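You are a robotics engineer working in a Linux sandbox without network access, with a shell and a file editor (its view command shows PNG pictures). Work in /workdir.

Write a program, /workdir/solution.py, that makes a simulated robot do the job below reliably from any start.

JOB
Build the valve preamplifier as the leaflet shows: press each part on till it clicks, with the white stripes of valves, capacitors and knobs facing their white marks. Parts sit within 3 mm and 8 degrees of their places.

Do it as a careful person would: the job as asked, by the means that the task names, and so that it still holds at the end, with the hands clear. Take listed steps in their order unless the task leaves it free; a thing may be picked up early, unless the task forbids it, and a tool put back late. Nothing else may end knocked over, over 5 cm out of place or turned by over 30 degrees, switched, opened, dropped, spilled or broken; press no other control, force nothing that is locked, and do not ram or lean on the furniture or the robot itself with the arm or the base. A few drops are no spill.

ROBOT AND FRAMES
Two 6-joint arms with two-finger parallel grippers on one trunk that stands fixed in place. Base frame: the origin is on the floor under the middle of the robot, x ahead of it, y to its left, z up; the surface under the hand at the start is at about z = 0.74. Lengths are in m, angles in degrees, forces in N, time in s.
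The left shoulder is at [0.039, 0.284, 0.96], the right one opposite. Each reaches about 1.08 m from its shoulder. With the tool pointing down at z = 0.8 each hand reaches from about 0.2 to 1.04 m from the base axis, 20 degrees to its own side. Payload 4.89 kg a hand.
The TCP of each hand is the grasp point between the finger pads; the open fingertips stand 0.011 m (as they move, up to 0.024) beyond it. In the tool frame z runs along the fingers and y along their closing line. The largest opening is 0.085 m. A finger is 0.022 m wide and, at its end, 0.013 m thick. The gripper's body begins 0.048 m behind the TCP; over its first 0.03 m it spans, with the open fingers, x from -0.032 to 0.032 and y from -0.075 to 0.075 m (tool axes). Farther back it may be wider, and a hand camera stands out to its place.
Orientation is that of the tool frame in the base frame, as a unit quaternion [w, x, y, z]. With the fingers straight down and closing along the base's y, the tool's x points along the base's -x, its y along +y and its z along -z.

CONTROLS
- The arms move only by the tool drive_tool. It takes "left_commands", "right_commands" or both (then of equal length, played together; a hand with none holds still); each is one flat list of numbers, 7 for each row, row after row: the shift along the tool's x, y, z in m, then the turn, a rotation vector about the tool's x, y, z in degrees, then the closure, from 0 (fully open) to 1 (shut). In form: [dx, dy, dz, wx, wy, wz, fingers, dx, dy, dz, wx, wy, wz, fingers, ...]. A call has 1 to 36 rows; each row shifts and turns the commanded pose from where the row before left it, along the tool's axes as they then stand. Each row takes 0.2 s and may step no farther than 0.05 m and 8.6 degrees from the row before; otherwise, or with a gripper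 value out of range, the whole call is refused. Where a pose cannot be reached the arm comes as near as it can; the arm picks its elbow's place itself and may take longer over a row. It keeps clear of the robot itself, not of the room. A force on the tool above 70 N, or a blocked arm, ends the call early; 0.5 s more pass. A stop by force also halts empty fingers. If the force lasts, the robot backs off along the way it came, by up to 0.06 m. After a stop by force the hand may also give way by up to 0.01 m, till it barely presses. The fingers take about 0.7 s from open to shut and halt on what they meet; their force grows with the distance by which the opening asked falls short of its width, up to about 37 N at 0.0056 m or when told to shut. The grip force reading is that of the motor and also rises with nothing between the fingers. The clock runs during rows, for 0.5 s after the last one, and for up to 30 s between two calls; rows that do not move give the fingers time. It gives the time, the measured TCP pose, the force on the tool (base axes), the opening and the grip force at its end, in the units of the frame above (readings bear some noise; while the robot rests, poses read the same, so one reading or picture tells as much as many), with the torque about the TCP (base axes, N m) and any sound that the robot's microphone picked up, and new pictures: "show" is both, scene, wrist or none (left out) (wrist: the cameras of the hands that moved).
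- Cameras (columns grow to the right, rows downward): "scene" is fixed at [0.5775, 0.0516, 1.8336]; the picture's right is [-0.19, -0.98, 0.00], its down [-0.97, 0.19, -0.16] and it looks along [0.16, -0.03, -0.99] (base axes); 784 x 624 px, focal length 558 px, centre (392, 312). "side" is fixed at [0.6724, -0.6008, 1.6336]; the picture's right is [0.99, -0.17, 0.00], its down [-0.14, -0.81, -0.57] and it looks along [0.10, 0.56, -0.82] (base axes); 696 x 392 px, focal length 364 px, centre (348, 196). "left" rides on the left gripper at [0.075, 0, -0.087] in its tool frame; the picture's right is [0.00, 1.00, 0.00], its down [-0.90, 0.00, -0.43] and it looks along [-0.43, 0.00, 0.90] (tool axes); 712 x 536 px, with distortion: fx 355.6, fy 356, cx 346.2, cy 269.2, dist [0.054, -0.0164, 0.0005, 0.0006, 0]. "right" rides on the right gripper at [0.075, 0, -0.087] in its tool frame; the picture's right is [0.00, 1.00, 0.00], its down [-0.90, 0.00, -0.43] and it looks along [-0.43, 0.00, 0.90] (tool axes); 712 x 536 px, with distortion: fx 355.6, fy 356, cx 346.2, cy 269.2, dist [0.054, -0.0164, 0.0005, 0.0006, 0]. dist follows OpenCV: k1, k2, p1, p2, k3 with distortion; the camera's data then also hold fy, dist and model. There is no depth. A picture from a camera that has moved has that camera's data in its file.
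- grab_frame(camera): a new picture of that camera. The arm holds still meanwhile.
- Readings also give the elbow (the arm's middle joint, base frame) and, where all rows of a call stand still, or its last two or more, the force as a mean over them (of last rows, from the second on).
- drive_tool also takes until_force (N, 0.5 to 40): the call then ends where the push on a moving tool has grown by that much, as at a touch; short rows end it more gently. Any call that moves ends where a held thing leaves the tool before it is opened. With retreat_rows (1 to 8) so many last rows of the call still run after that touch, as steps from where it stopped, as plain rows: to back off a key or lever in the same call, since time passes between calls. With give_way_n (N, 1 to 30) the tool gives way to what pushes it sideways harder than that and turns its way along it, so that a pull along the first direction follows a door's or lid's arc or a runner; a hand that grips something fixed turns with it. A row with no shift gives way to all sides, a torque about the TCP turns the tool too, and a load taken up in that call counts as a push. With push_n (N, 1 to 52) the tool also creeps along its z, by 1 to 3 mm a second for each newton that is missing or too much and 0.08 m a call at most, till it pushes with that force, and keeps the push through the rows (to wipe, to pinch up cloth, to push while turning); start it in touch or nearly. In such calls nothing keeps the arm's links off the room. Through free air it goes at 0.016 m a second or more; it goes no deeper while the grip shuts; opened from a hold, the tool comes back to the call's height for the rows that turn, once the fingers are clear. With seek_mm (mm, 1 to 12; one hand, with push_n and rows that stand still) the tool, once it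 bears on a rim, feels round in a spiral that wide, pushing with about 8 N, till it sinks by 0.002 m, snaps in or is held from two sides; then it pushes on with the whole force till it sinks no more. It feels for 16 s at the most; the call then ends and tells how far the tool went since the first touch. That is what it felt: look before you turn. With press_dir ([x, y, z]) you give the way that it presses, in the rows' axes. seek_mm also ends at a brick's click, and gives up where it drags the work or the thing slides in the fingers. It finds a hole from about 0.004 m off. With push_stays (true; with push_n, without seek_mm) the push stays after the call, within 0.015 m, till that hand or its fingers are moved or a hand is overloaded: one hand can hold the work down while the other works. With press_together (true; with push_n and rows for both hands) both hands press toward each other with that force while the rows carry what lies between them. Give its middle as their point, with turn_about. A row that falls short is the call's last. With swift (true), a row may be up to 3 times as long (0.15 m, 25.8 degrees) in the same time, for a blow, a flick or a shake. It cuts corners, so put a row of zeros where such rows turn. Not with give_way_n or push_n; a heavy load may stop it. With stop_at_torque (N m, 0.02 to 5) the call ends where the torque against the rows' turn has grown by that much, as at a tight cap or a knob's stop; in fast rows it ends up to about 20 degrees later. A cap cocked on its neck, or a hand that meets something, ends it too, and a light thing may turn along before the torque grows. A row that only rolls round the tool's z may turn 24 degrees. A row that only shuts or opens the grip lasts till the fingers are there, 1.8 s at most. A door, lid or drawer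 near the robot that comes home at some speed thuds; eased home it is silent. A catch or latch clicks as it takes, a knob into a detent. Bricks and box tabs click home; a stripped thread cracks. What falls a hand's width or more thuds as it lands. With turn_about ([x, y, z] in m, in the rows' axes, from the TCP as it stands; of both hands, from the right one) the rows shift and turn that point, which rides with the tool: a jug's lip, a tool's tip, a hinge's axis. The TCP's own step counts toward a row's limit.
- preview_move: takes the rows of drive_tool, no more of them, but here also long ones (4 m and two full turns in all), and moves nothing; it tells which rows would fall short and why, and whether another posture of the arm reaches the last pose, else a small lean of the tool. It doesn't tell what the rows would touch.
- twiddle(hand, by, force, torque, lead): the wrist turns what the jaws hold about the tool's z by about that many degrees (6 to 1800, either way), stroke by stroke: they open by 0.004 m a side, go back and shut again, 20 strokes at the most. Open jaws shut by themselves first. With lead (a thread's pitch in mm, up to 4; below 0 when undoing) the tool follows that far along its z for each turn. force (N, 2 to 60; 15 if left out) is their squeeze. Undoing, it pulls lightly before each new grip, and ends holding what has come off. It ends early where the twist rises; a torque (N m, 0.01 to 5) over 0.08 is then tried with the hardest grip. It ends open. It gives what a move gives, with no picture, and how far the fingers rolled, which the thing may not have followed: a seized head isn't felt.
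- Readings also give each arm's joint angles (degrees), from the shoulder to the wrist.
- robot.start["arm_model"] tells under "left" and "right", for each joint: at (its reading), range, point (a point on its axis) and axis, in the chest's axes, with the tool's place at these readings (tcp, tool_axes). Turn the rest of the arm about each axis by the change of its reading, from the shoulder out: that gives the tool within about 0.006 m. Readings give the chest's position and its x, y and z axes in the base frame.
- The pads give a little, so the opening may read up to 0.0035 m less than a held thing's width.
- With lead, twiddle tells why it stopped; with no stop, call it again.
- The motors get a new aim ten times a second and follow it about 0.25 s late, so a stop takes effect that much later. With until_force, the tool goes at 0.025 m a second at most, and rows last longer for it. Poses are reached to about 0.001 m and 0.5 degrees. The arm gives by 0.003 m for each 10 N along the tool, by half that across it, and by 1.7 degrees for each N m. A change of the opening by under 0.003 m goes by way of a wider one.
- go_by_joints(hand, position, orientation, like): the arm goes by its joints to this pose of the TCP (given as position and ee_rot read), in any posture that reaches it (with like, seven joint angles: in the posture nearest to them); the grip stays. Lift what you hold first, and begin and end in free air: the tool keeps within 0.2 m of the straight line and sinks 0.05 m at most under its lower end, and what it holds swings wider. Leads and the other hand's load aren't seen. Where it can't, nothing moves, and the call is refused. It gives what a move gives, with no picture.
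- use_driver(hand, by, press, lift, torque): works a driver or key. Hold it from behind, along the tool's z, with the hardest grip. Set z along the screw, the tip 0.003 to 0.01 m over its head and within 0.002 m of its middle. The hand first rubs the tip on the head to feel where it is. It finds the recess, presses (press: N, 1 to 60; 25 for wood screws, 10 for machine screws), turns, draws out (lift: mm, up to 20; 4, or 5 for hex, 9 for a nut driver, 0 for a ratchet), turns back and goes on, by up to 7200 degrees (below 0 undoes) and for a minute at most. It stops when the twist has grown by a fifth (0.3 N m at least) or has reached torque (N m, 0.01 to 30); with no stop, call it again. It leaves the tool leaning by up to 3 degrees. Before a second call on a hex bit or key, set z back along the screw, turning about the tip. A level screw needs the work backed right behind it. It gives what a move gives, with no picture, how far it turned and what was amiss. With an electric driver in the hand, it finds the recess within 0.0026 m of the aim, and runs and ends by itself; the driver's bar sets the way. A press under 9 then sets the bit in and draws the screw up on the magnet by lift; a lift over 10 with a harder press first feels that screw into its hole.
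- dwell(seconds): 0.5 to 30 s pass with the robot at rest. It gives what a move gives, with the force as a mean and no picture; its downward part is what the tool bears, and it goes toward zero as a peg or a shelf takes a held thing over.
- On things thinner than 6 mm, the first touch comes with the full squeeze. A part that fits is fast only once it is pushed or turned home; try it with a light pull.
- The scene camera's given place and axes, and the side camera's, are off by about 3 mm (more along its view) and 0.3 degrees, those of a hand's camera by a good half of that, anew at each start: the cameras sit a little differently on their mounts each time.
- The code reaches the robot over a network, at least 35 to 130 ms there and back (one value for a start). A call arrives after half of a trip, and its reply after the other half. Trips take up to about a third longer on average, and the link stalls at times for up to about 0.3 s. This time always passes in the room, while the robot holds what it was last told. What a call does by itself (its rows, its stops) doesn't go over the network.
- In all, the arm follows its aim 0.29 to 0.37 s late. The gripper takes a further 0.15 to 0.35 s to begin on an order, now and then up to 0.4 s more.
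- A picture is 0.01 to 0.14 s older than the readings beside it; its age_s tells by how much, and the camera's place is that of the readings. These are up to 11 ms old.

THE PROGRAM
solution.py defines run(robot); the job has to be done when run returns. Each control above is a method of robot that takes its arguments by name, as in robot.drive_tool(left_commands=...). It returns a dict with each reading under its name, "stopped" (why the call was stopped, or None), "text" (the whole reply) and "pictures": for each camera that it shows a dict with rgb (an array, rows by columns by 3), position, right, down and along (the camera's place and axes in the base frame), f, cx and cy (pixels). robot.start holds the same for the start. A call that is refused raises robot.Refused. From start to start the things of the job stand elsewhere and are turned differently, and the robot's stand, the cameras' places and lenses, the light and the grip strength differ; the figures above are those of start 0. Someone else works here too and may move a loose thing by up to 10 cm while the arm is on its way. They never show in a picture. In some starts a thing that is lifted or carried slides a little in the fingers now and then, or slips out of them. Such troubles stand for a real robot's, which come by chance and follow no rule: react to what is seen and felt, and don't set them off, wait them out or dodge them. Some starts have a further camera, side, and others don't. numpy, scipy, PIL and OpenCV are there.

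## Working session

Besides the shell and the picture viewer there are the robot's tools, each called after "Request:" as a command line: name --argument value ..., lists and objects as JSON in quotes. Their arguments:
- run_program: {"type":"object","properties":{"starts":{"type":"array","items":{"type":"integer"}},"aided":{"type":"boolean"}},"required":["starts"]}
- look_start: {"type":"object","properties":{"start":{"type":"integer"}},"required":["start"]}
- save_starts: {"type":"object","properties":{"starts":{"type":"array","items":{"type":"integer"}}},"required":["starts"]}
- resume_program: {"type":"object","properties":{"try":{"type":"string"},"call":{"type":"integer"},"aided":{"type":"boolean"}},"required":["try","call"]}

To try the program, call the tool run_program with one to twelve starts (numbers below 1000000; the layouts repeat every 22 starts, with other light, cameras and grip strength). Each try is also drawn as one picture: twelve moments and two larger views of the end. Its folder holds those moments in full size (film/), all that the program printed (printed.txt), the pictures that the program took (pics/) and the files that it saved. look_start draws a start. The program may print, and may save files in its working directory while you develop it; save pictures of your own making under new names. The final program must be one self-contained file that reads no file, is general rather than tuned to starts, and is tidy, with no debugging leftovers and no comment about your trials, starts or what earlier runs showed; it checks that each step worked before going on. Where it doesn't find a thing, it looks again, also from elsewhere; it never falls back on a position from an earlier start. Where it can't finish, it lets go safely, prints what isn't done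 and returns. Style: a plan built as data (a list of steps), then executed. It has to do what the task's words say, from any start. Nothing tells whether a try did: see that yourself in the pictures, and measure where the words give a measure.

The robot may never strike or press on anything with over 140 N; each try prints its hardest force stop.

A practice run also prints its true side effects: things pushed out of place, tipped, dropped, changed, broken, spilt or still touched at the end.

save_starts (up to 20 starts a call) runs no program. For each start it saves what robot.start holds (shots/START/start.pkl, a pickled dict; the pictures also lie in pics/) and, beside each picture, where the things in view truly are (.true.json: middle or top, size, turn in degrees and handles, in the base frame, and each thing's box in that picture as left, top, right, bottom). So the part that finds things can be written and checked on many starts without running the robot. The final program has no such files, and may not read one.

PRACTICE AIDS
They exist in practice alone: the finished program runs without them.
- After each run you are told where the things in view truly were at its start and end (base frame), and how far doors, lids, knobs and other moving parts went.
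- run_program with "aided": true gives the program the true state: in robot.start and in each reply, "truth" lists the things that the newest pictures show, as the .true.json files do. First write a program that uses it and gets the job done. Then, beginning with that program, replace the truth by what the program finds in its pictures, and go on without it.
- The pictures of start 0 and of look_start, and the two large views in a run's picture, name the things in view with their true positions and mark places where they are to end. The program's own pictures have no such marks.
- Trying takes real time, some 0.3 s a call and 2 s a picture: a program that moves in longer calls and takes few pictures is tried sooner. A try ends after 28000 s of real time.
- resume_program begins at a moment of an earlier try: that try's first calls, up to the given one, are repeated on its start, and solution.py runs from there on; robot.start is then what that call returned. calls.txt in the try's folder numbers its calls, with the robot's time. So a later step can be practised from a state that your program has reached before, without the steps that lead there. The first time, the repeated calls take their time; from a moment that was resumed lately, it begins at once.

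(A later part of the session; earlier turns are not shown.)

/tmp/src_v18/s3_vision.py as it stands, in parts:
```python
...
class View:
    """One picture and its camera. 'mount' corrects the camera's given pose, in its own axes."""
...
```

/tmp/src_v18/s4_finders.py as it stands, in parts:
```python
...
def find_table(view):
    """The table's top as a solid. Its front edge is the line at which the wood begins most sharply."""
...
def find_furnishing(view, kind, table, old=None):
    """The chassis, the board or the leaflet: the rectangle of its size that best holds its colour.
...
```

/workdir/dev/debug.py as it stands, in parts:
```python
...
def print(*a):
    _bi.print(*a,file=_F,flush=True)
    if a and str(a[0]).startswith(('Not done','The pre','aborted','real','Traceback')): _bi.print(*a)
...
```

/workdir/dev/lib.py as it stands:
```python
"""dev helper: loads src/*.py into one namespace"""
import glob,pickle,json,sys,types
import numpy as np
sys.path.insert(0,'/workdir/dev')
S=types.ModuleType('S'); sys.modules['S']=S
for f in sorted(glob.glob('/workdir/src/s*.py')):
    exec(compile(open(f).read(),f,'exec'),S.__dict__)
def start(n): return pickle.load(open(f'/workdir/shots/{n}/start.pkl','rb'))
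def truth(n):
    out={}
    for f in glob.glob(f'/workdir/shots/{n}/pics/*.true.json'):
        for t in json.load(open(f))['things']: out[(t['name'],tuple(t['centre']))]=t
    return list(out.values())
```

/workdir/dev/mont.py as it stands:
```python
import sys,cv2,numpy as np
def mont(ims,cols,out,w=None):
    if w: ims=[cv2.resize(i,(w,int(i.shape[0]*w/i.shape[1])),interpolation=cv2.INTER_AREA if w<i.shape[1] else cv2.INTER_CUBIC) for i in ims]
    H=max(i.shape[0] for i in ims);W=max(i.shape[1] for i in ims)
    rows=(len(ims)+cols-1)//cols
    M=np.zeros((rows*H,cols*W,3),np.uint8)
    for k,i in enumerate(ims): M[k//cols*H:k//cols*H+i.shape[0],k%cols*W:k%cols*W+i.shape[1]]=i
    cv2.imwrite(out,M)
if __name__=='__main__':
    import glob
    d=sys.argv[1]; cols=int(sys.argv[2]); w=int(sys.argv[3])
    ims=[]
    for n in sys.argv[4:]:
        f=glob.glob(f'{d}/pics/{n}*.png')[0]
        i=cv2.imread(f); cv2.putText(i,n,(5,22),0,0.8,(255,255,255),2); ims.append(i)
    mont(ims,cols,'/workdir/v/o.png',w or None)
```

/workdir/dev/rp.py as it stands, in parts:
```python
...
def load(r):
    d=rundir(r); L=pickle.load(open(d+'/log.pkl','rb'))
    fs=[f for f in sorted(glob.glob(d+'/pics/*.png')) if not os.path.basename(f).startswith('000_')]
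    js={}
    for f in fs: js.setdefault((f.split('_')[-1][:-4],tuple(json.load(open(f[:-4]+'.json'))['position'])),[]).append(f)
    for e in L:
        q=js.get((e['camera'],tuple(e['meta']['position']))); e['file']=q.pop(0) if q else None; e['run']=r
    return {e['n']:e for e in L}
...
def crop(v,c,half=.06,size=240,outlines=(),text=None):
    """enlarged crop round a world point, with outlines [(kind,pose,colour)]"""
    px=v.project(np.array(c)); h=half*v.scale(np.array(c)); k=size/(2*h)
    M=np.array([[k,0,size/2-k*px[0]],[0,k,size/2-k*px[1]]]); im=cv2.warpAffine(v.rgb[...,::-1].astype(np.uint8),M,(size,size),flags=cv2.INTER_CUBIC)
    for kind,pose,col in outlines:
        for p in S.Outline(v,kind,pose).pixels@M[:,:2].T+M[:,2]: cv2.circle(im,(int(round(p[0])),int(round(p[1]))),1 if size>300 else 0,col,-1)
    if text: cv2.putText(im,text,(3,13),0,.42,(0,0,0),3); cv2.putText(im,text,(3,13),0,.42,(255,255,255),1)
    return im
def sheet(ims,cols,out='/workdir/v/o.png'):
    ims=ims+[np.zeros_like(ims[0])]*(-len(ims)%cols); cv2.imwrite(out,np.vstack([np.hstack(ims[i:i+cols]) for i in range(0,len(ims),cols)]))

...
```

Request:
run_program --starts '[201,202,203,204,205,206,207,208,209,210,211,212]'

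```text
start 201: the program ran to its end; ended at 761 s after 296 calls; force stops 0; side effects: none; picture: runs/025_start201/film.png
truly, at the start (base frame, m): preamp chassis middle [0.799, 0.032, 0.774], turned -91.0 degrees; valve middle [0.669, 0.134, 0.78], turned 137.0 degrees; valve shield middle [0.719, -0.307, 0.774], turned -43.0 degrees; valve middle [0.781, 0.246, 0.785], turned -116.0 degrees; valve shield middle [0.948, -0.21, 0.774], turned 82.0 degrees; valve middle [0.636, 0.217, 0.78], turned 134.0 degrees; valve shield middle [1.041, -0.288, 0.774], turned 60.0 degrees; transformer middle [0.939, 0.089, 0.774], turned -147.0 degrees; transformer middle [0.924, 0.243, 0.779], turned -97.0 degrees; capacitor middle [0.632, 0.003, 0.753], turned -63.0 degrees; capacitor middle [0.669, 0.451, 0.754], turned -14.0 degrees; large knob middle [0.896, -0.343, 0.75], turned 100.0 degrees; small knob middle [0.642, -0.236, 0.75], turned -147.0 degrees; small knob middle [0.892, -0.218, 0.75], turned -14.0 degrees; large knob middle [0.72, -0.165, 0.75], turned -51.0 degrees
truly, at the end (base frame, m): preamp chassis middle [0.799, 0.032, 0.774], turned -91.0 degrees; valve middle [0.851, 0.03, 0.838], turned -91.0 degrees; valve shield middle [0.851, 0.03, 0.828], turned 15.0 degrees; valve middle [0.852, 0.088, 0.838], turned -93.0 degrees; valve shield middle [0.852, 0.088, 0.828], turned 140.0 degrees; valve middle [0.849, -0.028, 0.838], turned -92.0 degrees; valve shield middle [0.849, -0.028, 0.828], turned 118.0 degrees; transformer middle [0.854, 0.148, 0.832], turned 89.0 degrees; transformer middle [0.848, -0.087, 0.832], turned -91.0 degrees; capacitor middle [0.793, -0.056, 0.824], turned -91.0 degrees; capacitor middle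 [0.796, 0.12, 0.824], turned -91.0 degrees; large knob middle [0.74, -0.079, 0.807], turned -91.0 degrees; small knob middle [0.744, 0.073, 0.807], turned -91.0 degrees; small knob middle [0.742, -0.007, 0.807], turned -91.0 degrees; large knob middle [0.745, 0.145, 0.807], turned -91.0 degrees
The preamplifier is built.

start 202: the program ran to its end; ended at 870 s after 330 calls; force stops 0; side effects: none; picture: runs/025_start202/film.png
truly, at the start (base frame, m): preamp chassis middle [0.798, -0.073, 0.774], turned -90.0 degrees; valve middle [0.652, -0.029, 0.78], turned -116.0 degrees; valve shield middle [0.832, -0.425, 0.774], turned -135.0 degrees; valve middle [1.011, -0.093, 0.78], turned 12.0 degrees; valve shield middle [0.721, -0.367, 0.774], turned 171.0 degrees; valve middle [0.946, -0.032, 0.78], turned 147.0 degrees; valve shield middle [0.664, -0.11, 0.774], turned 81.0 degrees; transformer middle [0.681, 0.318, 0.774], turned 123.0 degrees; transformer middle [0.918, 0.134, 0.779], turned -96.0 degrees; capacitor middle [0.668, 0.06, 0.754], turned 143.0 degrees; capacitor middle [0.832, 0.327, 0.754], turned 85.0 degrees; large knob middle [0.801, -0.336, 0.75], turned -144.0 degrees; small knob middle [0.939, -0.136, 0.75], turned -62.0 degrees; small knob middle [0.886, -0.302, 0.75], turned 100.0 degrees; large knob middle [0.637, -0.275, 0.75], turned -136.0 degrees; valve board middle [0.81, 0.17, 0.748], turned -90.0 degrees
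truly, at the end (base frame, m): preamp chassis middle [0.797, -0.073, 0.774], turned -90.0 degrees; valve middle [0.849, -0.131, 0.838], turned -89.0 degrees; valve shield middle [0.85, -0.015, 0.828], turned -60.0 degrees; valve middle [0.85, -0.015, 0.838], turned -91.0 degrees; valve shield middle [0.849, -0.131, 0.828], turned -144.0 degrees; valve middle [0.85, -0.074, 0.838], turned -90.0 degrees; valve shield middle [0.849, -0.073, 0.828], turned 110.0 degrees; transformer middle [0.85, 0.045, 0.832], turned 90.0 degrees; transformer middle [0.849, -0.191, 0.832], turned -90.0 degrees; capacitor middle [0.793, -0.161, 0.824], turned -90.0 degrees; capacitor middle [0.794, 0.015, 0.823], turned -90.0 degrees; large knob middle [0.741, -0.185, 0.807], turned -90.0 degrees; small knob middle [0.742, -0.033, 0.807], turned -90.0 degrees; small knob middle [0.741, -0.113, 0.807], turned -90.0 degrees; large knob middle [0.742, 0.039, 0.807], turned -91.0 degrees
The preamplifier is built.

start 203: the program ran to its end; ended at 1014 s after 372 calls; force stops 0; side effects: none; picture: runs/025_start203/film.png
truly, at the start (base frame, m): preamp chassis middle [0.88, -0.126, 0.774], turned 97.0 degrees; valve middle [0.719, -0.113, 0.78], turned 82.0 degrees; valve shield middle [1.043, -0.298, 0.774], turned -158.0 degrees; valve middle [0.724, 0.28, 0.78], turned -49.0 degrees; valve shield middle [0.983, -0.381, 0.774], turned 120.0 degrees; valve middle [0.867, 0.108, 0.785], turned -52.0 degrees; valve shield middle [0.649, -0.359, 0.774], turned 147.0 degrees; transformer middle [0.879, 0.307, 0.774], turned 88.0 degrees; transformer middle [0.94, 0.112, 0.779], turned -93.0 degrees; capacitor middle [0.663, 0.218, 0.754], turned 131.0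 degrees; capacitor middle [0.644, 0.056, 0.754], turned -138.0 degrees; large knob middle [0.686, -0.049, 0.75], turned 109.0 degrees; small knob middle [0.759, -0.32, 0.75], turned -45.0 degrees; small knob middle [0.724, -0.368, 0.75], turned 83.0 degrees; large knob middle [0.648, -0.199, 0.75], turned 89.0 degrees; valve board middle [0.83, 0.142, 0.748], turned -87.0 degrees
truly, at the end (base frame, m): preamp chassis middle [0.88, -0.126, 0.774], turned 97.0 degrees; valve middle [0.829, -0.132, 0.838], turned 97.0 degrees; valve shield middle [0.822, -0.074, 0.828], turned 149.0 degrees; valve middle [0.822, -0.074, 0.838], turned 96.0 degrees; valve shield middle [0.835, -0.189, 0.828], turned -173.0 degrees; valve middle [0.835, -0.189, 0.838], turned 95.0 degrees; valve shield middle [0.829, -0.132, 0.828], turned -159.0 degrees; transformer middle [0.842, -0.249, 0.832], turned 97.0 degrees; transformer middle [0.815, -0.015, 0.832], turned -83.0 degrees; capacitor middle [0.874, -0.038, 0.823], turned 97.0 degrees; capacitor middle [0.895, -0.213, 0.824], turned 97.0 degrees; large knob middle [0.949, -0.23, 0.807], turned 96.0 degrees; small knob middle [0.931, -0.079, 0.807], turned 96.0 degrees; small knob middle [0.941, -0.159, 0.807], turned 97.0 degrees; large knob middle [0.923, -0.008, 0.807], turned 97.0 degrees
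Setback: the capacitor has left the fingers
Setback: the capacitor has left the fingers
The preamplifier is built.

start 204: the program ran to its end; ended at 848 s after 319 calls; force stops 0; side effects: none; picture: runs/025_start204/film.png
truly, at the start (base frame, m): preamp chassis middle [0.85, -0.03, 0.774], turned -90.0 degrees; valve middle [0.997, 0.002, 0.78], turned -126.0 degrees; valve shield middle [0.714, -0.107, 0.774], turned 90.0 degrees; valve middle [0.769, 0.342, 0.78], turned -111.0 degrees; valve shield middle [0.769, -0.241, 0.774], turned -18.0 degrees; valve middle [0.841, 0.351, 0.78], turned -6.0 degrees; valve shield middle [0.873, -0.401, 0.774], turned -107.0 degrees; transformer middle [0.939, 0.379, 0.774], turned -100.0 degrees; transformer middle [1.0, -0.133, 0.774], turned 171.0 degrees; capacitor middle [0.677, 0.107, 0.753], turned 83.0 degrees; capacitor middle [0.715, 0.029, 0.753], turned -99.0 degrees; large knob middle [0.681, -0.346, 0.75], turned 172.0 degrees; small knob middle [0.728, -0.006, 0.75], turned -169.0 degrees; small knob middle [0.694, -0.204, 0.75], turned 160.0 degrees; large knob middle [1.066, -0.277, 0.75], turned 117.0 degrees
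truly, at the end (base frame, m): preamp chassis middle [0.85, -0.03, 0.774], turned -90.0 degrees; valve middle [0.902, -0.03, 0.838], turned -90.0 degrees; valve shield middle [0.902, -0.03, 0.828], turned 135.0 degrees; valve middle [0.901, -0.089, 0.838], turned -91.0 degrees; valve shield middle [0.902, 0.028, 0.828], turned -48.0 degrees; valve middle [0.902, 0.028, 0.838], turned -90.0 degrees; valve shield middle [0.902, -0.088, 0.828], turned -33.0 degrees; transformer middle [0.902, 0.088, 0.832], turned 90.0 degrees; transformer middle [0.902, -0.149, 0.832], turned -90.0 degrees; capacitor middle [0.846, 0.058, 0.824], turned -90.0 degrees; capacitor middle [0.845, -0.118, 0.824], turned -90.0 degrees; large knob middle [0.794, 0.082, 0.807], turned -90.0 degrees; small knob middle [0.794, 0.01, 0.807], turned -90.0 degrees; small knob middle [0.794, -0.07, 0.807], turned -90.0 degrees; large knob middle [0.794, -0.142, 0.807], turned -91.0 degrees
The preamplifier is built.

start 205: the program ran to its end; ended at 791 s after 311 calls; force stops 0; side effects: none; picture: runs/025_start205/film.png
truly, at the start (base frame, m): preamp chassis middle [0.803, -0.02, 0.774], turned -86.0 degrees; valve middle [1.0, 0.087, 0.78], turned -6.0 degrees; valve shield middle [0.734, -0.441, 0.774], turned -158.0 degrees; valve middle [0.654, 0.019, 0.78], turned -39.0 degrees; valve shield middle [0.905, -0.32, 0.774], turned 66.0 degrees; valve middle [1.001, 0.032, 0.78], turned 156.0 degrees; valve shield middle [0.928, -0.237, 0.774], turned 104.0 degrees; transformer middle [0.98, -0.058, 0.774], turned -65.0 degrees; transformer middle [0.669, 0.341, 0.774], turned 52.0 degrees; capacitor middle [0.642, 0.289, 0.754], turned 10.0 degrees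; capacitor middle [0.841, 0.35, 0.754], turned -56.0 degrees; large knob middle [0.861, -0.238, 0.75], turned -58.0 degrees; small knob middle [0.667, -0.247, 0.75], turned -148.0 degrees; small knob middle [0.741, -0.235, 0.75], turned -14.0 degrees; large knob middle [0.662, -0.085, 0.75], turned -16.0 degrees; valve board middle [0.81, 0.22, 0.748], turned -90.0 degrees
truly, at the end (base frame, m): preamp chassis middle [0.802, -0.02, 0.774], turned -86.0 degrees; valve middle [0.851, 0.041, 0.838], turned -85.0 degrees; valve shield middle [0.854, -0.017, 0.828], turned -81.0 degrees; valve middle [0.854, -0.018, 0.838], turned -86.0 degrees; valve shield middle [0.851, 0.041, 0.828], turned 129.0 degrees; valve middle [0.858, -0.075, 0.838], turned -86.0 degrees; valve shield middle [0.858, -0.075, 0.828], turned 167.0 degrees; transformer middle [0.847, 0.101, 0.832], turned -86.0 degrees; transformer middle [0.862, -0.135, 0.832], turned 94.0 degrees; capacitor middle [0.793, 0.068, 0.824], turned -86.0 degrees; capacitor middle [0.804, -0.108, 0.824], turned -86.0 degrees; large knob middle [0.739, 0.088, 0.807], turned -86.0 degrees; small knob middle [0.744, 0.016, 0.807], turned -87.0 degrees; small knob middle [0.749, -0.063, 0.807], turned -85.0 degrees; large knob middle [0.754, -0.135, 0.807], turned -87.0 degrees
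The preamplifier is built.

start 206: the program ran to its end; ended at 793 s after 308 calls; force stops 0; side effects: none; picture: runs/025_start206/film.png
truly, at the start (base frame, m): preamp chassis middle [0.785, -0.156, 0.774], turned -88.0 degrees; valve middle [0.65, -0.054, 0.78], turned -111.0 degrees; valve shield middle [0.719, -0.393, 0.774], turned 39.0 degrees; valve middle [1.012, 0.004, 0.78], turned -111.0 degrees; valve shield middle [0.909, -0.476, 0.774], turned -72.0 degrees; valve middle [0.75, 0.305, 0.78], turned 26.0 degrees; valve shield middle [0.855, -0.364, 0.774], turned 54.0 degrees; transformer middle [0.927, 0.265, 0.774], turned -170.0 degrees; transformer middle [0.985, -0.123, 0.774], turned -65.0 degrees; capacitor middle [0.774, 0.27, 0.754], turned -101.0 degrees; capacitor middle [0.783, 0.23, 0.754], turned 75.0 degrees; large knob middle [0.665, -0.481, 0.75], turned 90.0 degrees; small knob middle [0.647, -0.391, 0.75], turned 147.0 degrees; small knob middle [0.638, -0.202, 0.75], turned -96.0 degrees; large knob middle [0.927, -0.232, 0.75], turned 89.0 degrees; valve board middle [0.81, 0.12, 0.748], turned -90.0 degrees
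truly, at the end (base frame, m): preamp chassis middle [0.784, -0.156, 0.774], turned -88.0 degrees; valve middle [0.839, -0.212, 0.838], turned -87.0 degrees; valve shield middle [0.834, -0.096, 0.828], turned 102.0 degrees; valve middle [0.834, -0.096, 0.838], turned -89.0 degrees; valve shield middle [0.836, -0.154, 0.828], turned -8.0 degrees; valve middle [0.836, -0.154, 0.838], turned -87.0 degrees; valve shield middle [0.839, -0.212, 0.828], turned 100.0 degrees; transformer middle [0.832, -0.036, 0.832], turned 92.0 degrees; transformer middle [0.842, -0.272, 0.832], turned -88.0 degrees; capacitor middle [0.777, -0.068, 0.824], turned -88.0 degrees; capacitor middle [0.785, -0.244, 0.824], turned -88.0 degrees; large knob middle [0.724, -0.046, 0.807], turned -87.0 degrees; small knob middle [0.73, -0.198, 0.807], turned -88.0 degrees; small knob middle [0.727, -0.118, 0.807], turned -86.0 degrees; large knob middle [0.733, -0.27, 0.807], turned -88.0 degrees
The preamplifier is built.

start 207: the program ran to its end; ended at 865 s after 346 calls; force stops 0; side effects: none; picture: runs/025_start207/film.png
truly, at the start (base frame, m): preamp chassis middle [0.856, -0.132, 0.774], turned -1.0 degrees; valve middle [0.652, -0.106, 0.78], turned -37.0 degrees; valve shield middle [0.747, -0.453, 0.774], turned 70.0 degrees; valve middle [0.812, 0.236, 0.78], turned 123.0 degrees; valve shield middle [0.967, -0.513, 0.774], turned 17.0 degrees; valve middle [0.659, -0.241, 0.78], turned -152.0 degrees; valve shield middle [0.821, -0.289, 0.774], turned 45.0 degrees; transformer middle [0.831, 0.147, 0.779], turned -77.0 degrees; transformer middle [0.727, 0.28, 0.774], turned -22.0 degrees; capacitor middle [0.621, -0.053, 0.753], turned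 -56.0 degrees; capacitor middle [1.011, 0.146, 0.754], turned -24.0 degrees; large knob middle [0.948, -0.402, 0.75], turned -17.0 degrees; small knob middle [0.748, -0.333, 0.75], turned -161.0 degrees; small knob middle [0.683, -0.302, 0.75], turned 152.0 degrees; large knob middle [0.801, -0.548, 0.75], turned 120.0 degrees; valve board middle [0.789, 0.107, 0.748], turned -85.0 degrees
truly, at the end (base frame, m): preamp chassis middle [0.856, -0.132, 0.774], turned -1.0 degrees; valve middle [0.799, -0.079, 0.838], turned 0.0 degrees; valve shield middle [0.799, -0.079, 0.828], turned 99.0 degrees; valve middle [0.915, -0.081, 0.838], turned -1.0 degrees; valve shield middle [0.915, -0.081, 0.828], turned 45.0 degrees; valve middle [0.857, -0.08, 0.838], turned -1.0 degrees; valve shield middle [0.857, -0.08, 0.828], turned 59.0 degrees; transformer middle [0.739, -0.078, 0.832], turned -1.0 degrees; transformer middle [0.976, -0.082, 0.832], turned 179.0 degrees; capacitor middle [0.768, -0.135, 0.823], turned -1.0 degrees; capacitor middle [0.944, -0.138, 0.824], turned -1.0 degrees; large knob middle [0.744, -0.186, 0.807], turned -1.0 degrees; small knob middle [0.815, -0.188, 0.807], turned -1.0 degrees; small knob middle [0.895, -0.189, 0.807], turned -1.0 degrees; large knob middle [0.967, -0.19, 0.807], turned -1.0 degrees
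The preamplifier is built.

start 208: the program ran to its end; ended at 824 s after 300 calls; force stops 0; side effects: none; picture: runs/025_start208/film.png
truly, at the start (base frame, m): preamp chassis middle [0.842, 0.084, 0.774], turned 179.0 degrees; valve middle [0.685, -0.082, 0.78], turned 20.0 degrees; valve shield middle [0.77, -0.101, 0.774], turned 136.0 degrees; valve middle [0.636, 0.226, 0.78], turned 56.0 degrees; valve shield middle [0.877, -0.139, 0.774], turned -163.0 degrees; valve middle [0.794, 0.495, 0.78], turned 167.0 degrees; valve shield middle [0.686, -0.259, 0.774], turned -91.0 degrees; transformer middle [0.855, 0.356, 0.779], turned -82.0 degrees; transformer middle [0.94, 0.474, 0.774], turned 109.0 degrees; capacitor middle [0.645, 0.327, 0.754], turned -1.0 degrees; capacitor middle [0.768, 0.415, 0.754], turned -58.0 degrees; large knob middle [0.943, -0.117, 0.75], turned 86.0 degrees; small knob middle [0.652, -0.032, 0.75], turned -13.0 degrees; small knob middle [0.918, -0.235, 0.75], turned 3.0 degrees; large knob middle [0.801, -0.215, 0.75], turned 13.0 degrees; valve board middle [0.81, 0.32, 0.748], turned -90.0 degrees
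truly, at the end (base frame, m): preamp chassis middle [0.842, 0.084, 0.774], turned 179.0 degrees; valve middle [0.783, 0.033, 0.838], turned 179.0 degrees; valve shield middle [0.841, 0.032, 0.828], turned 151.0 degrees; valve middle [0.899, 0.031, 0.838], turned 179.0 degrees; valve shield middle [0.783, 0.033, 0.828], turned -149.0 degrees; valve middle [0.841, 0.032, 0.838], turned 179.0 degrees; valve shield middle [0.899, 0.031, 0.828], turned -62.0 degrees; transformer middle [0.959, 0.03, 0.832], turned 179.0 degrees; transformer middle [0.723, 0.034, 0.832], turned 179.0 degrees; capacitor middle [0.93, 0.087, 0.824], turned 179.0 degrees; capacitor middle [0.754, 0.09, 0.824], turned 179.0 degrees; large knob middle [0.731, 0.142, 0.807], turned 179.0 degrees; small knob middle [0.883, 0.139, 0.807], turned 179.0 degrees; small knob middle [0.803, 0.141, 0.807], turned 178.0 degrees; large knob middle [0.955, 0.138, 0.807], turned 178.0 degrees
The preamplifier is built.

start 209: the program ran to its end; ended at 703 s after 274 calls; force stops 0; side effects: none; picture: runs/025_start209/film.png
truly, at the start (base frame, m): preamp chassis middle [0.795, -0.13, 0.774], turned -90.0 degrees; valve middle [0.656, 0.017, 0.78], turned 49.0 degrees; valve shield middle [0.973, -0.439, 0.774], turned 14.0 degrees; valve middle [0.772, 0.091, 0.785], turned -117.0 degrees; valve shield middle [0.937, -0.127, 0.774], turned 159.0 degrees; valve middle [0.988, 0.041, 0.78], turned -39.0 degrees; valve shield middle [0.657, -0.239, 0.774], turned -59.0 degrees; transformer middle [0.74, 0.287, 0.774], turned 159.0 degrees; transformer middle [0.978, -0.038, 0.774], turned 28.0 degrees; capacitor middle [0.667, 0.24, 0.753], turned -160.0 degrees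; capacitor middle [0.993, 0.11, 0.754], turned 99.0 degrees; large knob middle [0.864, -0.343, 0.75], turned -165.0 degrees; small knob middle [0.895, -0.408, 0.75], turned -159.0 degrees; small knob middle [0.686, -0.342, 0.75], turned -22.0 degrees; large knob middle [0.693, -0.536, 0.75], turned 136.0 degrees; valve board middle [0.809, 0.126, 0.748], turned -92.0 degrees
truly, at the end (base frame, m): preamp chassis middle [0.795, -0.13, 0.774], turned -90.0 degrees; valve middle [0.846, -0.072, 0.838], turned -90.0 degrees; valve shield middle [0.846, -0.072, 0.828], turned 84.0 degrees; valve middle [0.847, -0.13, 0.838], turned -89.0 degrees; valve shield middle [0.847, -0.188, 0.828], turned -36.0 degrees; valve middle [0.847, -0.187, 0.838], turned -90.0 degrees; valve shield middle [0.847, -0.13, 0.828], turned -9.0 degrees; transformer middle [0.846, -0.012, 0.832], turned 90.0 degrees; transformer middle [0.847, -0.248, 0.832], turned -90.0 degrees; capacitor middle [0.791, -0.218, 0.824], turned -90.0 degrees; capacitor middle [0.791, -0.042, 0.824], turned -90.0 degrees; large knob middle [0.739, -0.242, 0.807], turned -90.0 degrees; small knob middle [0.739, -0.09, 0.807], turned -90.0 degrees; small knob middle [0.739, -0.17, 0.807], turned -90.0 degrees; large knob middle [0.738, -0.018, 0.807], turned -90.0 degrees
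The preamplifier is built.

start 210: the program ran to its end; ended at 753 s after 285 calls; force stops 0; side effects: none; picture: runs/025_start210/film.png
truly, at the start (base frame, m): preamp chassis middle [0.798, -0.102, 0.774], turned -93.0 degrees; valve middle [0.993, -0.119, 0.78], turned -48.0 degrees; valve shield middle [0.883, -0.351, 0.774], turned -83.0 degrees; valve middle [0.63, -0.047, 0.78], turned -101.0 degrees; valve shield middle [0.648, -0.236, 0.774], turned -57.0 degrees; valve middle [0.961, -0.006, 0.78], turned -16.0 degrees; valve shield middle [0.912, -0.516, 0.774], turned -150.0 degrees; transformer middle [1.076, 0.158, 0.774], turned 147.0 degrees; transformer middle [0.752, 0.301, 0.774], turned -50.0 degrees; capacitor middle [0.671, 0.026, 0.754], turned -93.0 degrees; capacitor middle [0.775, 0.206, 0.771], turned -60.0 degrees; large knob middle [0.731, -0.319, 0.75], turned -23.0 degrees; small knob middle [0.642, -0.125, 0.75], turned 131.0 degrees; small knob middle [0.714, -0.459, 0.75], turned -103.0 degrees; large knob middle [0.979, -0.207, 0.75], turned -124.0 degrees; valve board middle [0.81, 0.17, 0.748], turned -90.0 degrees
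truly, at the end (base frame, m): preamp chassis middle [0.798, -0.102, 0.774], turned -93.0 degrees; valve middle [0.846, -0.163, 0.838], turned -92.0 degrees; valve shield middle [0.846, -0.163, 0.828], turned -42.0 degrees; valve middle [0.849, -0.105, 0.838], turned -92.0 degrees; valve shield middle [0.853, -0.047, 0.828], turned -76.0 degrees; valve middle [0.853, -0.047, 0.838], turned -92.0 degrees; valve shield middle [0.849, -0.105, 0.828], turned -94.0 degrees; transformer middle [0.856, 0.013, 0.832], turned 87.0 degrees; transformer middle [0.843, -0.224, 0.832], turned 87.0 degrees; capacitor middle [0.788, -0.19, 0.824], turned -93.0 degrees; capacitor middle [0.798, -0.014, 0.824], turned -93.0 degrees; large knob middle [0.748, 0.013, 0.807], turned -93.0 degrees; small knob middle [0.739, -0.139, 0.807], turned -93.0 degrees; small knob middle [0.744, -0.059, 0.807], turned -94.0 degrees; large knob middle [0.735, -0.211, 0.807], turned -92.0 degrees
Setback: the print on the chassis is not where it should be
The preamplifier is built.

start 211: the program ran to its end; ended at 877 s after 330 calls; force stops 0; side effects: none; picture: runs/025_start211/film.png
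truly, at the start (base frame, m): preamp chassis middle [0.824, -0.096, 0.774], turned 180.0 degrees; valve middle [0.906, 0.25, 0.78], turned -106.0 degrees; valve shield middle [0.731, -0.36, 0.774], turned 84.0 degrees; valve middle [0.797, 0.224, 0.78], turned -117.0 degrees; valve shield middle [0.835, -0.315, 0.774], turned 8.0 degrees; valve middle [0.622, -0.033, 0.78], turned 154.0 degrees; valve shield middle [0.844, -0.496, 0.774], turned 48.0 degrees; transformer middle [0.855, 0.156, 0.779], turned -82.0 degrees; transformer middle [1.008, 0.155, 0.774], turned -96.0 degrees; capacitor middle [0.679, 0.254, 0.754], turned -89.0 degrees; capacitor middle [1.03, -0.018, 0.754], turned -170.0 degrees; large knob middle [0.965, -0.522, 0.75], turned 112.0 degrees; small knob middle [0.652, -0.281, 0.75], turned -2.0 degrees; small knob middle [0.741, -0.288, 0.75], turned 46.0 degrees; large knob middle [0.982, -0.392, 0.75], turned 16.0 degrees; valve board middle [0.81, 0.12, 0.748], turned -90.0 degrees
truly, at the end (base frame, m): preamp chassis middle [0.823, -0.096, 0.774], turned 180.0 degrees; valve middle [0.765, -0.147, 0.838], turned -180.0 degrees; valve shield middle [0.765, -0.147, 0.828], turned 98.0 degrees; valve middle [0.881, -0.148, 0.838], turned 179.0 degrees; valve shield middle [0.881, -0.148, 0.828], turned 23.0 degrees; valve middle [0.823, -0.148, 0.838], turned 180.0 degrees; valve shield middle [0.823, -0.148, 0.828], turned 77.0 degrees; transformer middle [0.941, -0.148, 0.832], turned 180.0 degrees; transformer middle [0.705, -0.147, 0.832], turned 180.0 degrees; capacitor middle [0.911, -0.092, 0.824], turned 180.0 degrees; capacitor middle [0.735, -0.091, 0.824], turned 180.0 degrees; large knob middle [0.936, -0.04, 0.807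], turned 180.0 degrees; small knob middle [0.784, -0.039, 0.807], turned 179.0 degrees; small knob middle [0.864, -0.04, 0.807], turned 179.0 degrees; large knob middle [0.712, -0.039, 0.807], turned 180.0 degrees
Setback: the fingers did not close on the black knob
The preamplifier is built.

start 212: the program ran to its end; ended at 870 s after 320 calls; force stops 0; side effects: none; picture: runs/025_start212/film.png
truly, at the start (base frame, m): preamp chassis middle [0.793, 0.035, 0.774], turned -89.0 degrees; valve middle [0.644, 0.17, 0.78], turned 82.0 degrees; valve shield middle [1.088, -0.217, 0.774], turned 23.0 degrees; valve middle [0.696, 0.416, 0.78], turned 121.0 degrees; valve shield middle [0.868, -0.197, 0.774], turned -153.0 degrees; valve middle [0.634, 0.304, 0.78], turned 3.0 degrees; valve shield middle [0.701, -0.216, 0.774], turned -145.0 degrees; transformer middle [0.835, 0.404, 0.774], turned -168.0 degrees; transformer middle [0.946, 0.049, 0.774], turned -103.0 degrees; capacitor middle [0.635, 0.046, 0.754], turned -20.0 degrees; capacitor middle [0.939, 0.157, 0.754], turned 20.0 degrees; large knob middle [0.708, -0.312, 0.75], turned -52.0 degrees; small knob middle [0.665, -0.067, 0.75], turned -61.0 degrees; small knob middle [0.951, -0.122, 0.75], turned 131.0 degrees; large knob middle [0.98, -0.054, 0.75], turned -18.0 degrees; valve board middle [0.81, 0.27, 0.748], turned -90.0 degrees
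truly, at the end (base frame, m): preamp chassis middle [0.793, 0.035, 0.774], turned -89.0 degrees; valve middle [0.844, 0.094, 0.838], turned -89.0 degrees; valve shield middle [0.846, -0.022, 0.828], turned 68.0 degrees; valve middle [0.846, -0.022, 0.838], turned -89.0 degrees; valve shield middle [0.845, 0.036, 0.828], turned -92.0 degrees; valve middle [0.845, 0.036, 0.838], turned -90.0 degrees; valve shield middle [0.844, 0.094, 0.828], turned -174.0 degrees; transformer middle [0.843, 0.154, 0.832], turned 91.0 degrees; transformer middle [0.847, -0.082, 0.832], turned 91.0 degrees; capacitor middle [0.79, -0.053, 0.824], turned -89.0 degrees; capacitor middle [0.788, 0.123, 0.824], turned -89.0 degrees; large knob middle [0.735, 0.146, 0.807], turned -89.0 degrees; small knob middle [0.736, 0.074, 0.807], turned -88.0 degrees; small knob middle [0.737, -0.006, 0.807], turned -89.0 degrees; large knob middle [0.739, -0.078, 0.807], turned -89.0 degrees
The preamplifier is built.
```

View /workdir/runs/025_start210/film.png

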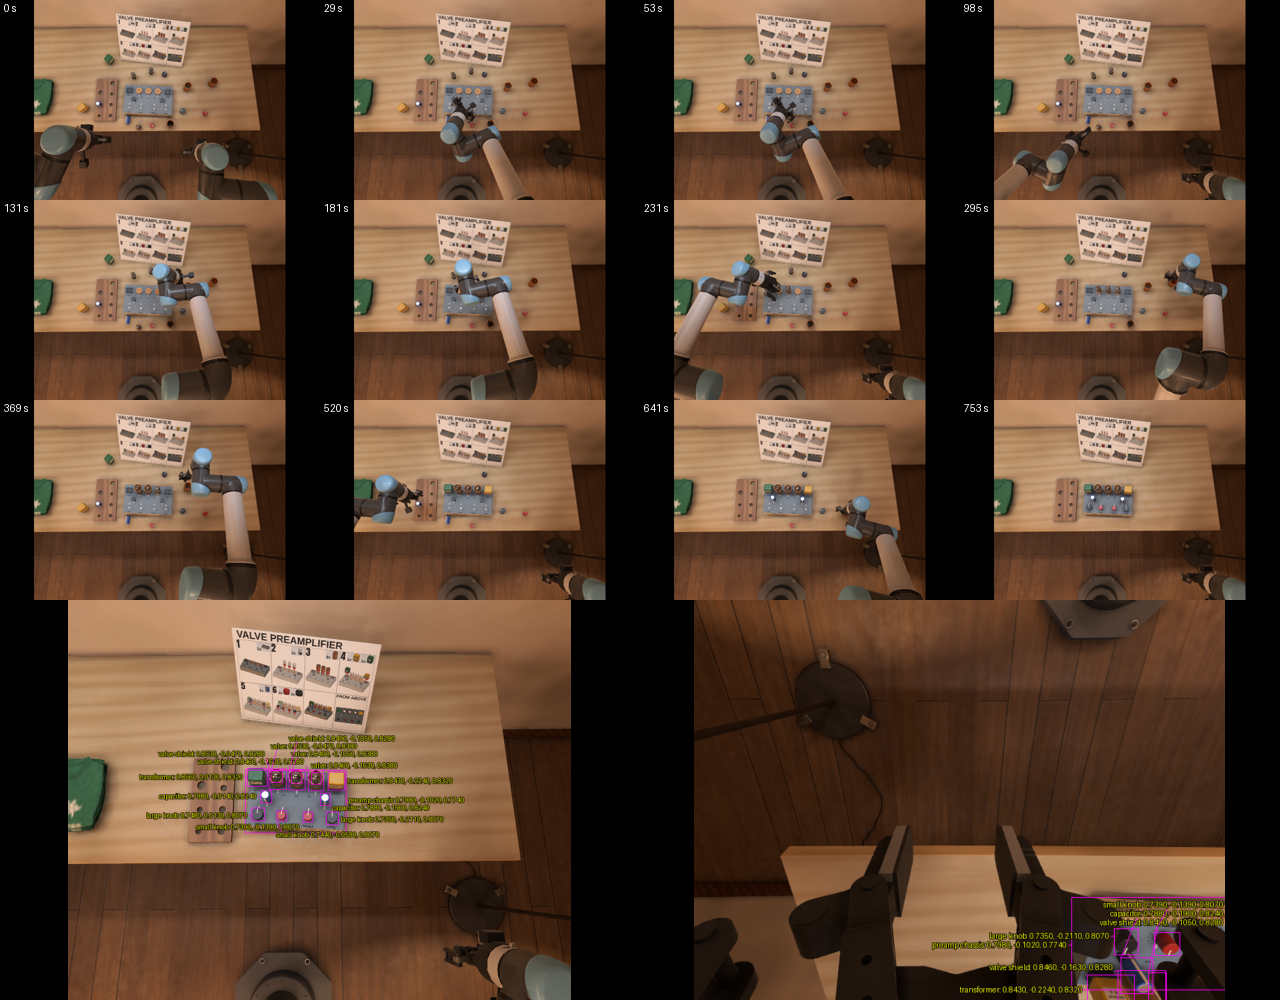

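```bash
cd /workdir; ls runs/025_start210 runs/025_start210/film; ls runs/025_start210/pics | head -20; ls v | head -50; cat dev/rp.py
```

```text
runs/025_start210:
calls.txt
film
film.png
pics
printed.txt
solution.py

runs/025_start210/film:
00_0s.png
01_29s.png
02_53s.png
03_98s.png
04_131s.png
05_181s.png
06_231s.png
07_295s.png
08_369s.png
09_520s.png
10_641s.png
11_753s.png
000_left.json
000_left.png
000_right.json
000_right.png
000_scene.json
000_scene.png
000_side.json
000_side.png
004_scene.json
004_scene.png
007_right.json
007_right.png
009_right.json
009_right.png
012_right.json
012_right.png
016_scene.json
016_scene.png
019_right.json
019_right.png
m0.png
m12.png
m18.png
m6.png
o.png
o1.png
o2.png
"""replay helpers: entries of a run's log with their pictures"""
from lib import *
import cv2,time,os
from mont import mont
KIND={k.name:k for k in (*S.KINDS,S.CHASSIS,S.BOARD,S.LEAFLET)}
NM={'valve':'valve','shield':'valve shield','green transformer':'transformer','yellow transformer':'transformer','capacitor':'capacitor','black knob':'large knob','red knob':'small knob'}
def rundir(r): return glob.glob('/workdir/runs/%03d_start%d'%r if isinstance(r,tuple) else '/workdir/runs/%03d_*'%r)[0]
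def load(r):
    d=rundir(r); L=pickle.load(open(d+'/log.pkl','rb'))
    fs=[f for f in sorted(glob.glob(d+'/pics/*.png')) if not os.path.basename(f).startswith('000_')]
    js={}
    for f in fs: js.setdefault((f.split('_')[-1][:-4],tuple(json.load(open(f[:-4]+'.json'))['position'])),[]).append(f)
    for e in L:
        q=js.get((e['camera'],tuple(e['meta']['position']))); e['file']=q.pop(0) if q else None; e['run']=r
    return {e['n']:e for e in L}
def thing(d):
    if not d: return None
    t=S.Thing(KIND[d['kind']],d['pose'].copy())
    for k in ('seen_from','knows_top','knows_face','setbacks'): setattr(t,k,d[k])
    t.certainty=d.get('certainty',0.); t.spread=d.get('spread',t.spread); t.blank_sides=list(d['blank_sides']); t.looks=list(d['looks']); return t
def bench(e):
    d=e['bench']; b=S.Bench(); b.table=S.Solid(d['table'] if np.shape(d['table'])==(4,4) else S.pose_at([.925,0,.74]),S.TABLE_HALF,-.2,.2)
    b.ground=S.Ground(b.table); b.upset={KIND[k] for k in d.get('upset',())}
    b.clutter=[S.Solid(p,h[:2],-h[2],h[2]) for p,h in d.get('clutter',())]
    for k in ('chassis','board','leaflet','held'): setattr(b,k,thing(d[k]))
    b.loose=[thing(t) for t in d['loose']]; b.done=[s for n in d['done'] for s in S.PLAN if s.name==n]; return b
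def view(e,L=None):
    p=dict(e['meta'],rgb=cv2.imread(e['file'])[...,::-1]); a=e['arm']
    if not a: return S.View(p,e['scene_mount'])
    m=a['mount']
    if m is None: m=next((x['arm']['mount'] for x in (L or {}).values() if x['camera']==e['camera'] and x['arm']['mount'] is not None),np.zeros(6))
    w,sh=S.wood_colour(p['rgb']); v=S.View(p,m,w if sh>.1 or a['wood'] is None else a['wood']); v.screens=S.gripper_solids(a['pose'],a['width']); return v
def tthing(t,k):
    R=S.turn(S.Z,t['yaw']+(90 if 'knob' in k.name else -90))
    if t['tilt']>20: R=R@S.turn(S.Y,t['tilt'])@S.turn(S.Z,90)
    return S.Thing(k,S.pose_at(np.array(t['centre'])-R[:,2]*(k.height-k.pins)/2,R),.2,knows_top=True,knows_face=True)
def crop(v,c,half=.06,size=240,outlines=(),text=None):
    """enlarged crop round a world point, with outlines [(kind,pose,colour)]"""
    px=v.project(np.array(c)); h=half*v.scale(np.array(c)); k=size/(2*h)
    M=np.array([[k,0,size/2-k*px[0]],[0,k,size/2-k*px[1]]]); im=cv2.warpAffine(v.rgb[...,::-1].astype(np.uint8),M,(size,size),flags=cv2.INTER_CUBIC)
    for kind,pose,col in outlines:
        for p in S.Outline(v,kind,pose).pixels@M[:,:2].T+M[:,2]: cv2.circle(im,(int(round(p[0])),int(round(p[1]))),1 if size>300 else 0,col,-1)
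    if text: cv2.putText(im,text,(3,13),0,.42,(0,0,0),3); cv2.putText(im,text,(3,13),0,.42,(255,255,255),1)
    return im
def sheet(ims,cols,out='/workdir/v/o.png'):
    ims=ims+[np.zeros_like(ims[0])]*(-len(ims)%cols); cv2.imwrite(out,np.vstack([np.hstack(ims[i:i+cols]) for i in range(0,len(ims),cols)]))

def nearest_truth(e,k,c,r=.04):
    ts=[t for t in e['truth'] if t['name']==NM[k.name] and S.length(np.array(t['centre'])-c)<r]
    return min(ts,key=lambda t:S.length(np.array(t['centre'])-c)) if ts else None
def held_crop(e,L,size=300):
    k=KIND[e['bench']['held']['kind']]; P=e['arm']['pose']@e['arm']['load']
    return crop(view(e,L),S.apply(P,[0,0,k.height/2]),.04,size,[(k,P,(0,255,0))],str(e['n']))
def part_crops(L,ns,k,xy,size=250,half=.05):
    out=[]
    for n in ns:
        e=L[n]; b=bench(e); v=view(e,L); ps=[p for p in b.loose if p.kind is k and S.length(p.centre[:2]-xy)<.04]
        c=ps[0].centre if ps else np.array([*xy,.755])
        if not v.sees(c[None])[0] or S.length(c-v.eye)>.33: continue
        t=nearest_truth(e,k,c); ol=[]
        if ps:
            ol=[(k,ps[0].pose.copy(),(0,255,0))]; sh=b.revisit(v,ps[0]); p=ps[0]
            print(n,e['by'][1],'d %.2f'%S.length(c-v.eye),'top',p.knows_top,'face',p.knows_face,'axis',p.pose[:3,2].round(2),'err',t and (1000*(S.apply(p.pose,[0,0,(k.height-k.pins)/2])-t['centre'])).round().tolist(),t and (t['yaw'],t['tilt']))
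            if sh: ol.append((k,p.pose,(255,0,255)))
        out.append(crop(v,c,half,size,ol,str(n)))
    return out
def case(r,n,k,c=None,size=200,upset=False):
    """crop of a part before (green) and after (magenta) a revisit"""
    L=load(r); e=L[n]; b=bench(e); v=view(e,L); out=[]
    for p in b.loose_of(k):
        if S.length(p.centre-v.eye)>.3 or S.Outline(v,k,p.pose,b.solids(p,b.board)).share<.55 or (c is not None and S.length(p.centre[:2]-c)>.04): continue
        if upset: b.upset.add(k)
        t=nearest_truth(e,k,p.centre); old=p.pose.copy(); p.certainty=0.; c0=p.centre; sol=b.solids(p,b.board); sh=b.revisit(v,p)
        sc=S.settle(v,k,sh.pose,sol)[0] if sh else 0
        st=S.settle(v,k,S.search(v,k,tthing(t,k).pose,.003,sol)[1],sol)[0] if t else 0
        print(r,n,k.name,'before',t and (1000*(c0-t['centre'])).round().tolist(),'after',t and sh and (1000*(sh.centre-t['centre'])).round().tolist(),'score %.2f true %.2f'%(sc,st),'blend',t and (1000*(p.centre-t['centre'])).round().tolist())
        out.append(crop(v,c0,.055,size,[(k,old,(0,255,0))]+([(k,sh.pose,(255,0,255))] if sh else []),'%d/%d'%(r[1],n)))
    return out
```

```bash
cd /workdir; cat dev/lib.py; cat runs/025_start210/calls.txt | head -30; dev/dv <<'E'
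from rp import *
ims=[]
import re
seen={}
for d in sorted(glob.glob('/workdir/runs/0*_start*'))[::-1]:
    s=int(d.split('start')[1])
    if s%22 in seen or not os.path.exists(d+'/pics/000_scene.png'): continue
    seen[s%22]=d
print(len(seen))
for k in sorted(seen):
    d=seen[k]; m=json.load(open(d+'/pics/000_scene.json'))
    m=m.get('camera',m) if isinstance(m.get('camera',None),dict) else m
    v=S.View(dict(m,rgb=cv2.imread(d+'/pics/000_scene.png')[...,::-1]))
    t=S.find_table(v); lf=S.find_furnishing(v,S.LEAFLET,t)
    if lf is None: print(k,'none'); continue
    ims.append(crop(v,lf.centre,.25,320,text=str(k)))
sheet(ims,6)
E
```

```text
"""dev helper: loads src/*.py into one namespace"""
import glob,pickle,json,sys,types
import numpy as np
sys.path.insert(0,'/workdir/dev')
S=types.ModuleType('S'); sys.modules['S']=S
for f in sorted(glob.glob('/workdir/src/s*.py')):
    exec(compile(open(f).read(),f,'exec'),S.__dict__)
def start(n): return pickle.load(open(f'/workdir/shots/{n}/start.pkl','rb'))
def truth(n):
    out={}
    for f in glob.glob(f'/workdir/shots/{n}/pics/*.true.json'):
        for t in json.load(open(f))['things']: out[(t['name'],tuple(t['centre']))]=t
    return list(out.values())
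1 3.6 s drive_tool
2 5.9 s drive_tool
3 6.0 s grab_frame
4 20.3 s drive_tool
5 20.4 s grab_frame
6 24.8 s drive_tool
7 24.9 s grab_frame
8 29.2 s drive_tool
9 29.3 s grab_frame
10 32.0 s drive_tool
11 36.7 s drive_tool
12 36.8 s grab_frame
13 44.1 s drive_tool
14 44.1 s grab_frame
15 48.5 s drive_tool
16 48.6 s grab_frame
17 52.9 s drive_tool
18 53.0 s grab_frame
19 64.0 s drive_tool
20 69.3 s drive_tool
21 69.4 s grab_frame
22 74.0 s drive_tool
23 74.0 s grab_frame
24 78.2 s drive_tool
25 78.3 s grab_frame
26 85.0 s drive_tool
27 85.1 s grab_frame
28 90.9 s drive_tool
29 91.0 s grab_frame
30 98.1 s drive_tool
22
```

View /workdir/v/o.png

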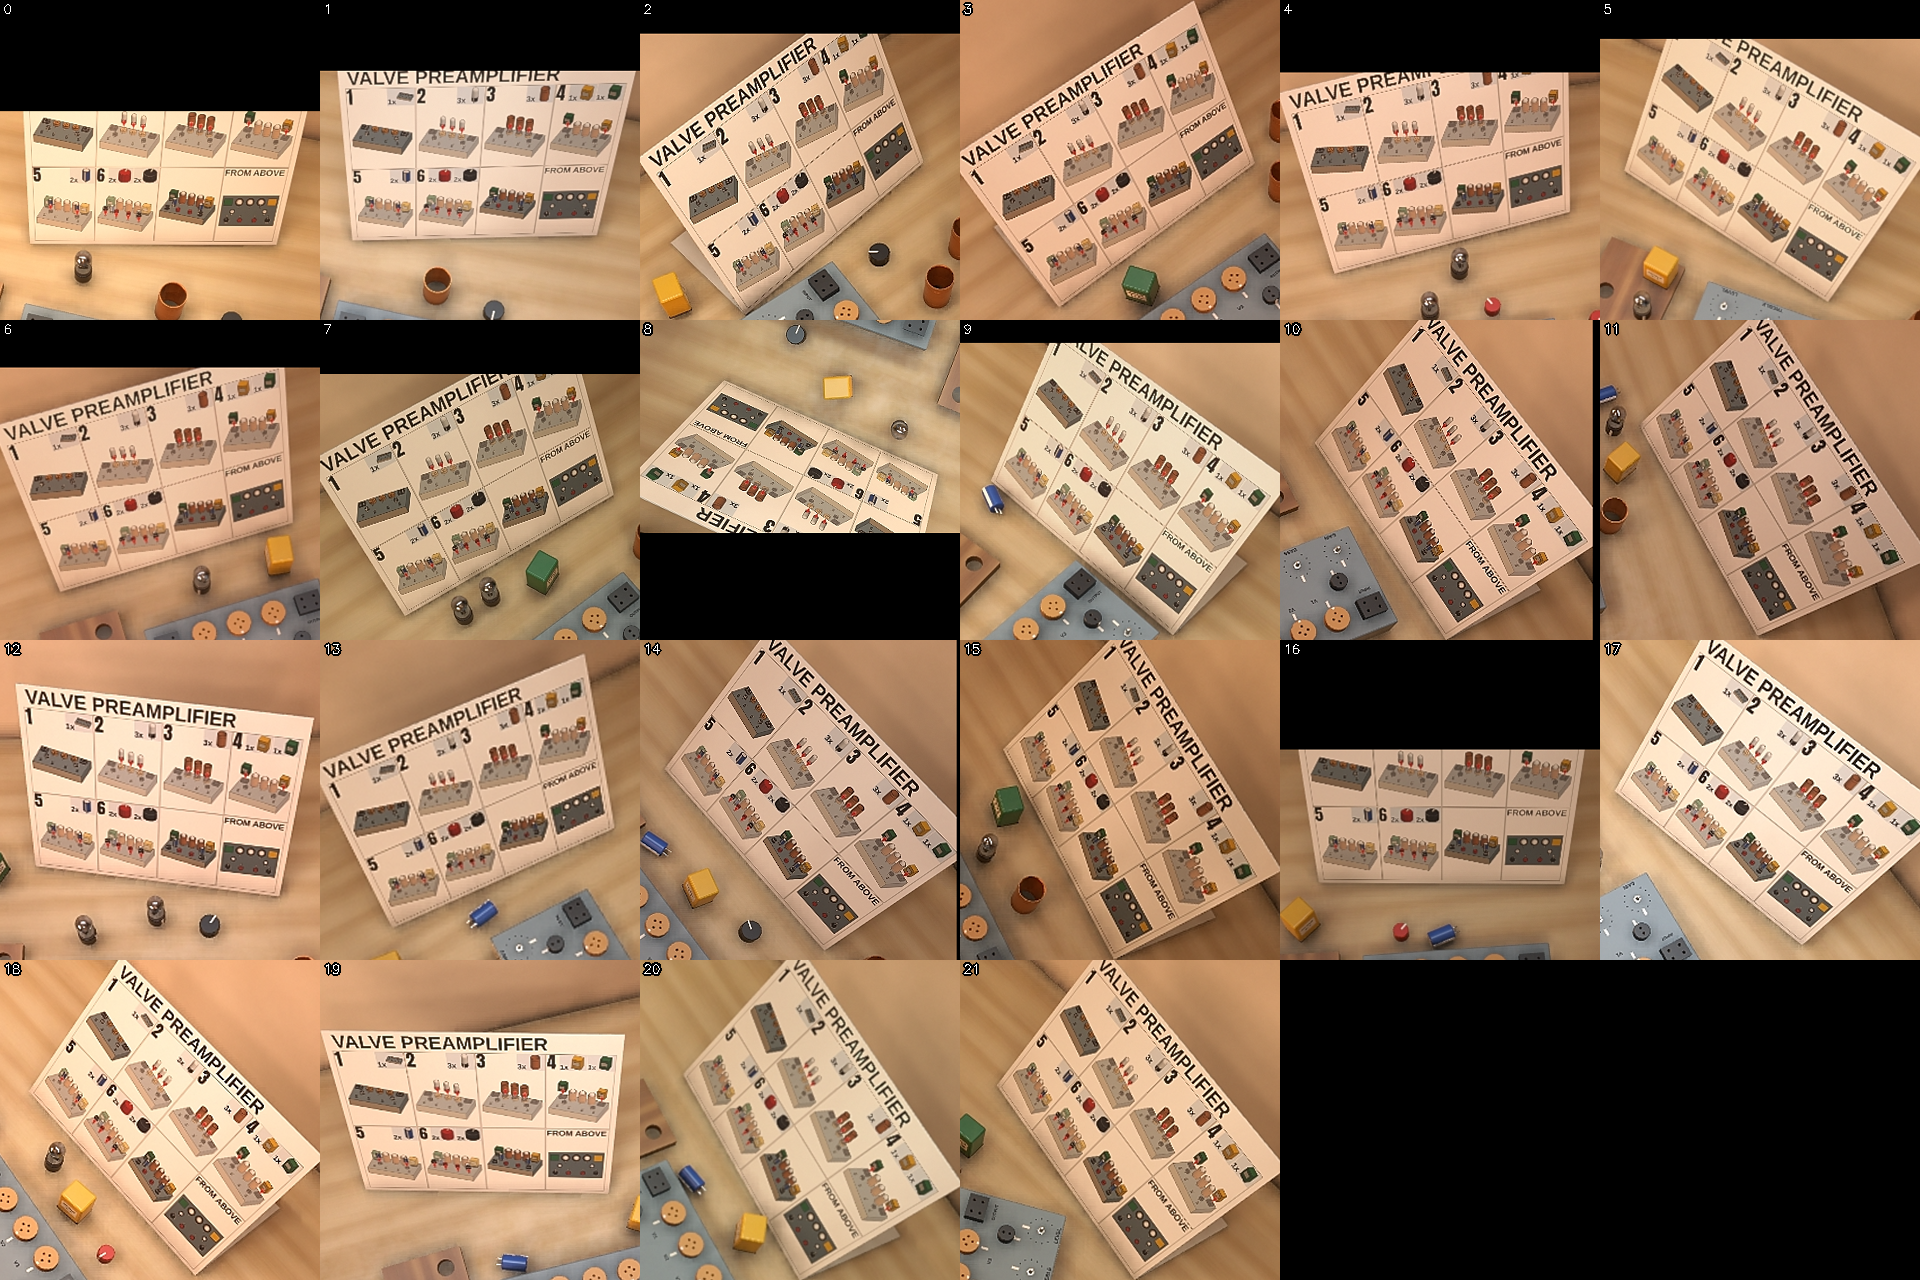

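```bash
cd /workdir; dev/dv <<'E'
from rp import *
d='/workdir/runs/025_start210/pics/'
ims=[]
for f in ['004_scene','007_right','009_right','012_right','016_scene','019_right']:
    im=cv2.imread(d+f+'.png'); im=cv2.resize(im,(560,420)); cv2.putText(im,f,(5,20),0,.6,(255,255,255),2); ims.append(im)
sheet(ims,3,'/workdir/v/o1.png')
E
```

```text
(no output)
```

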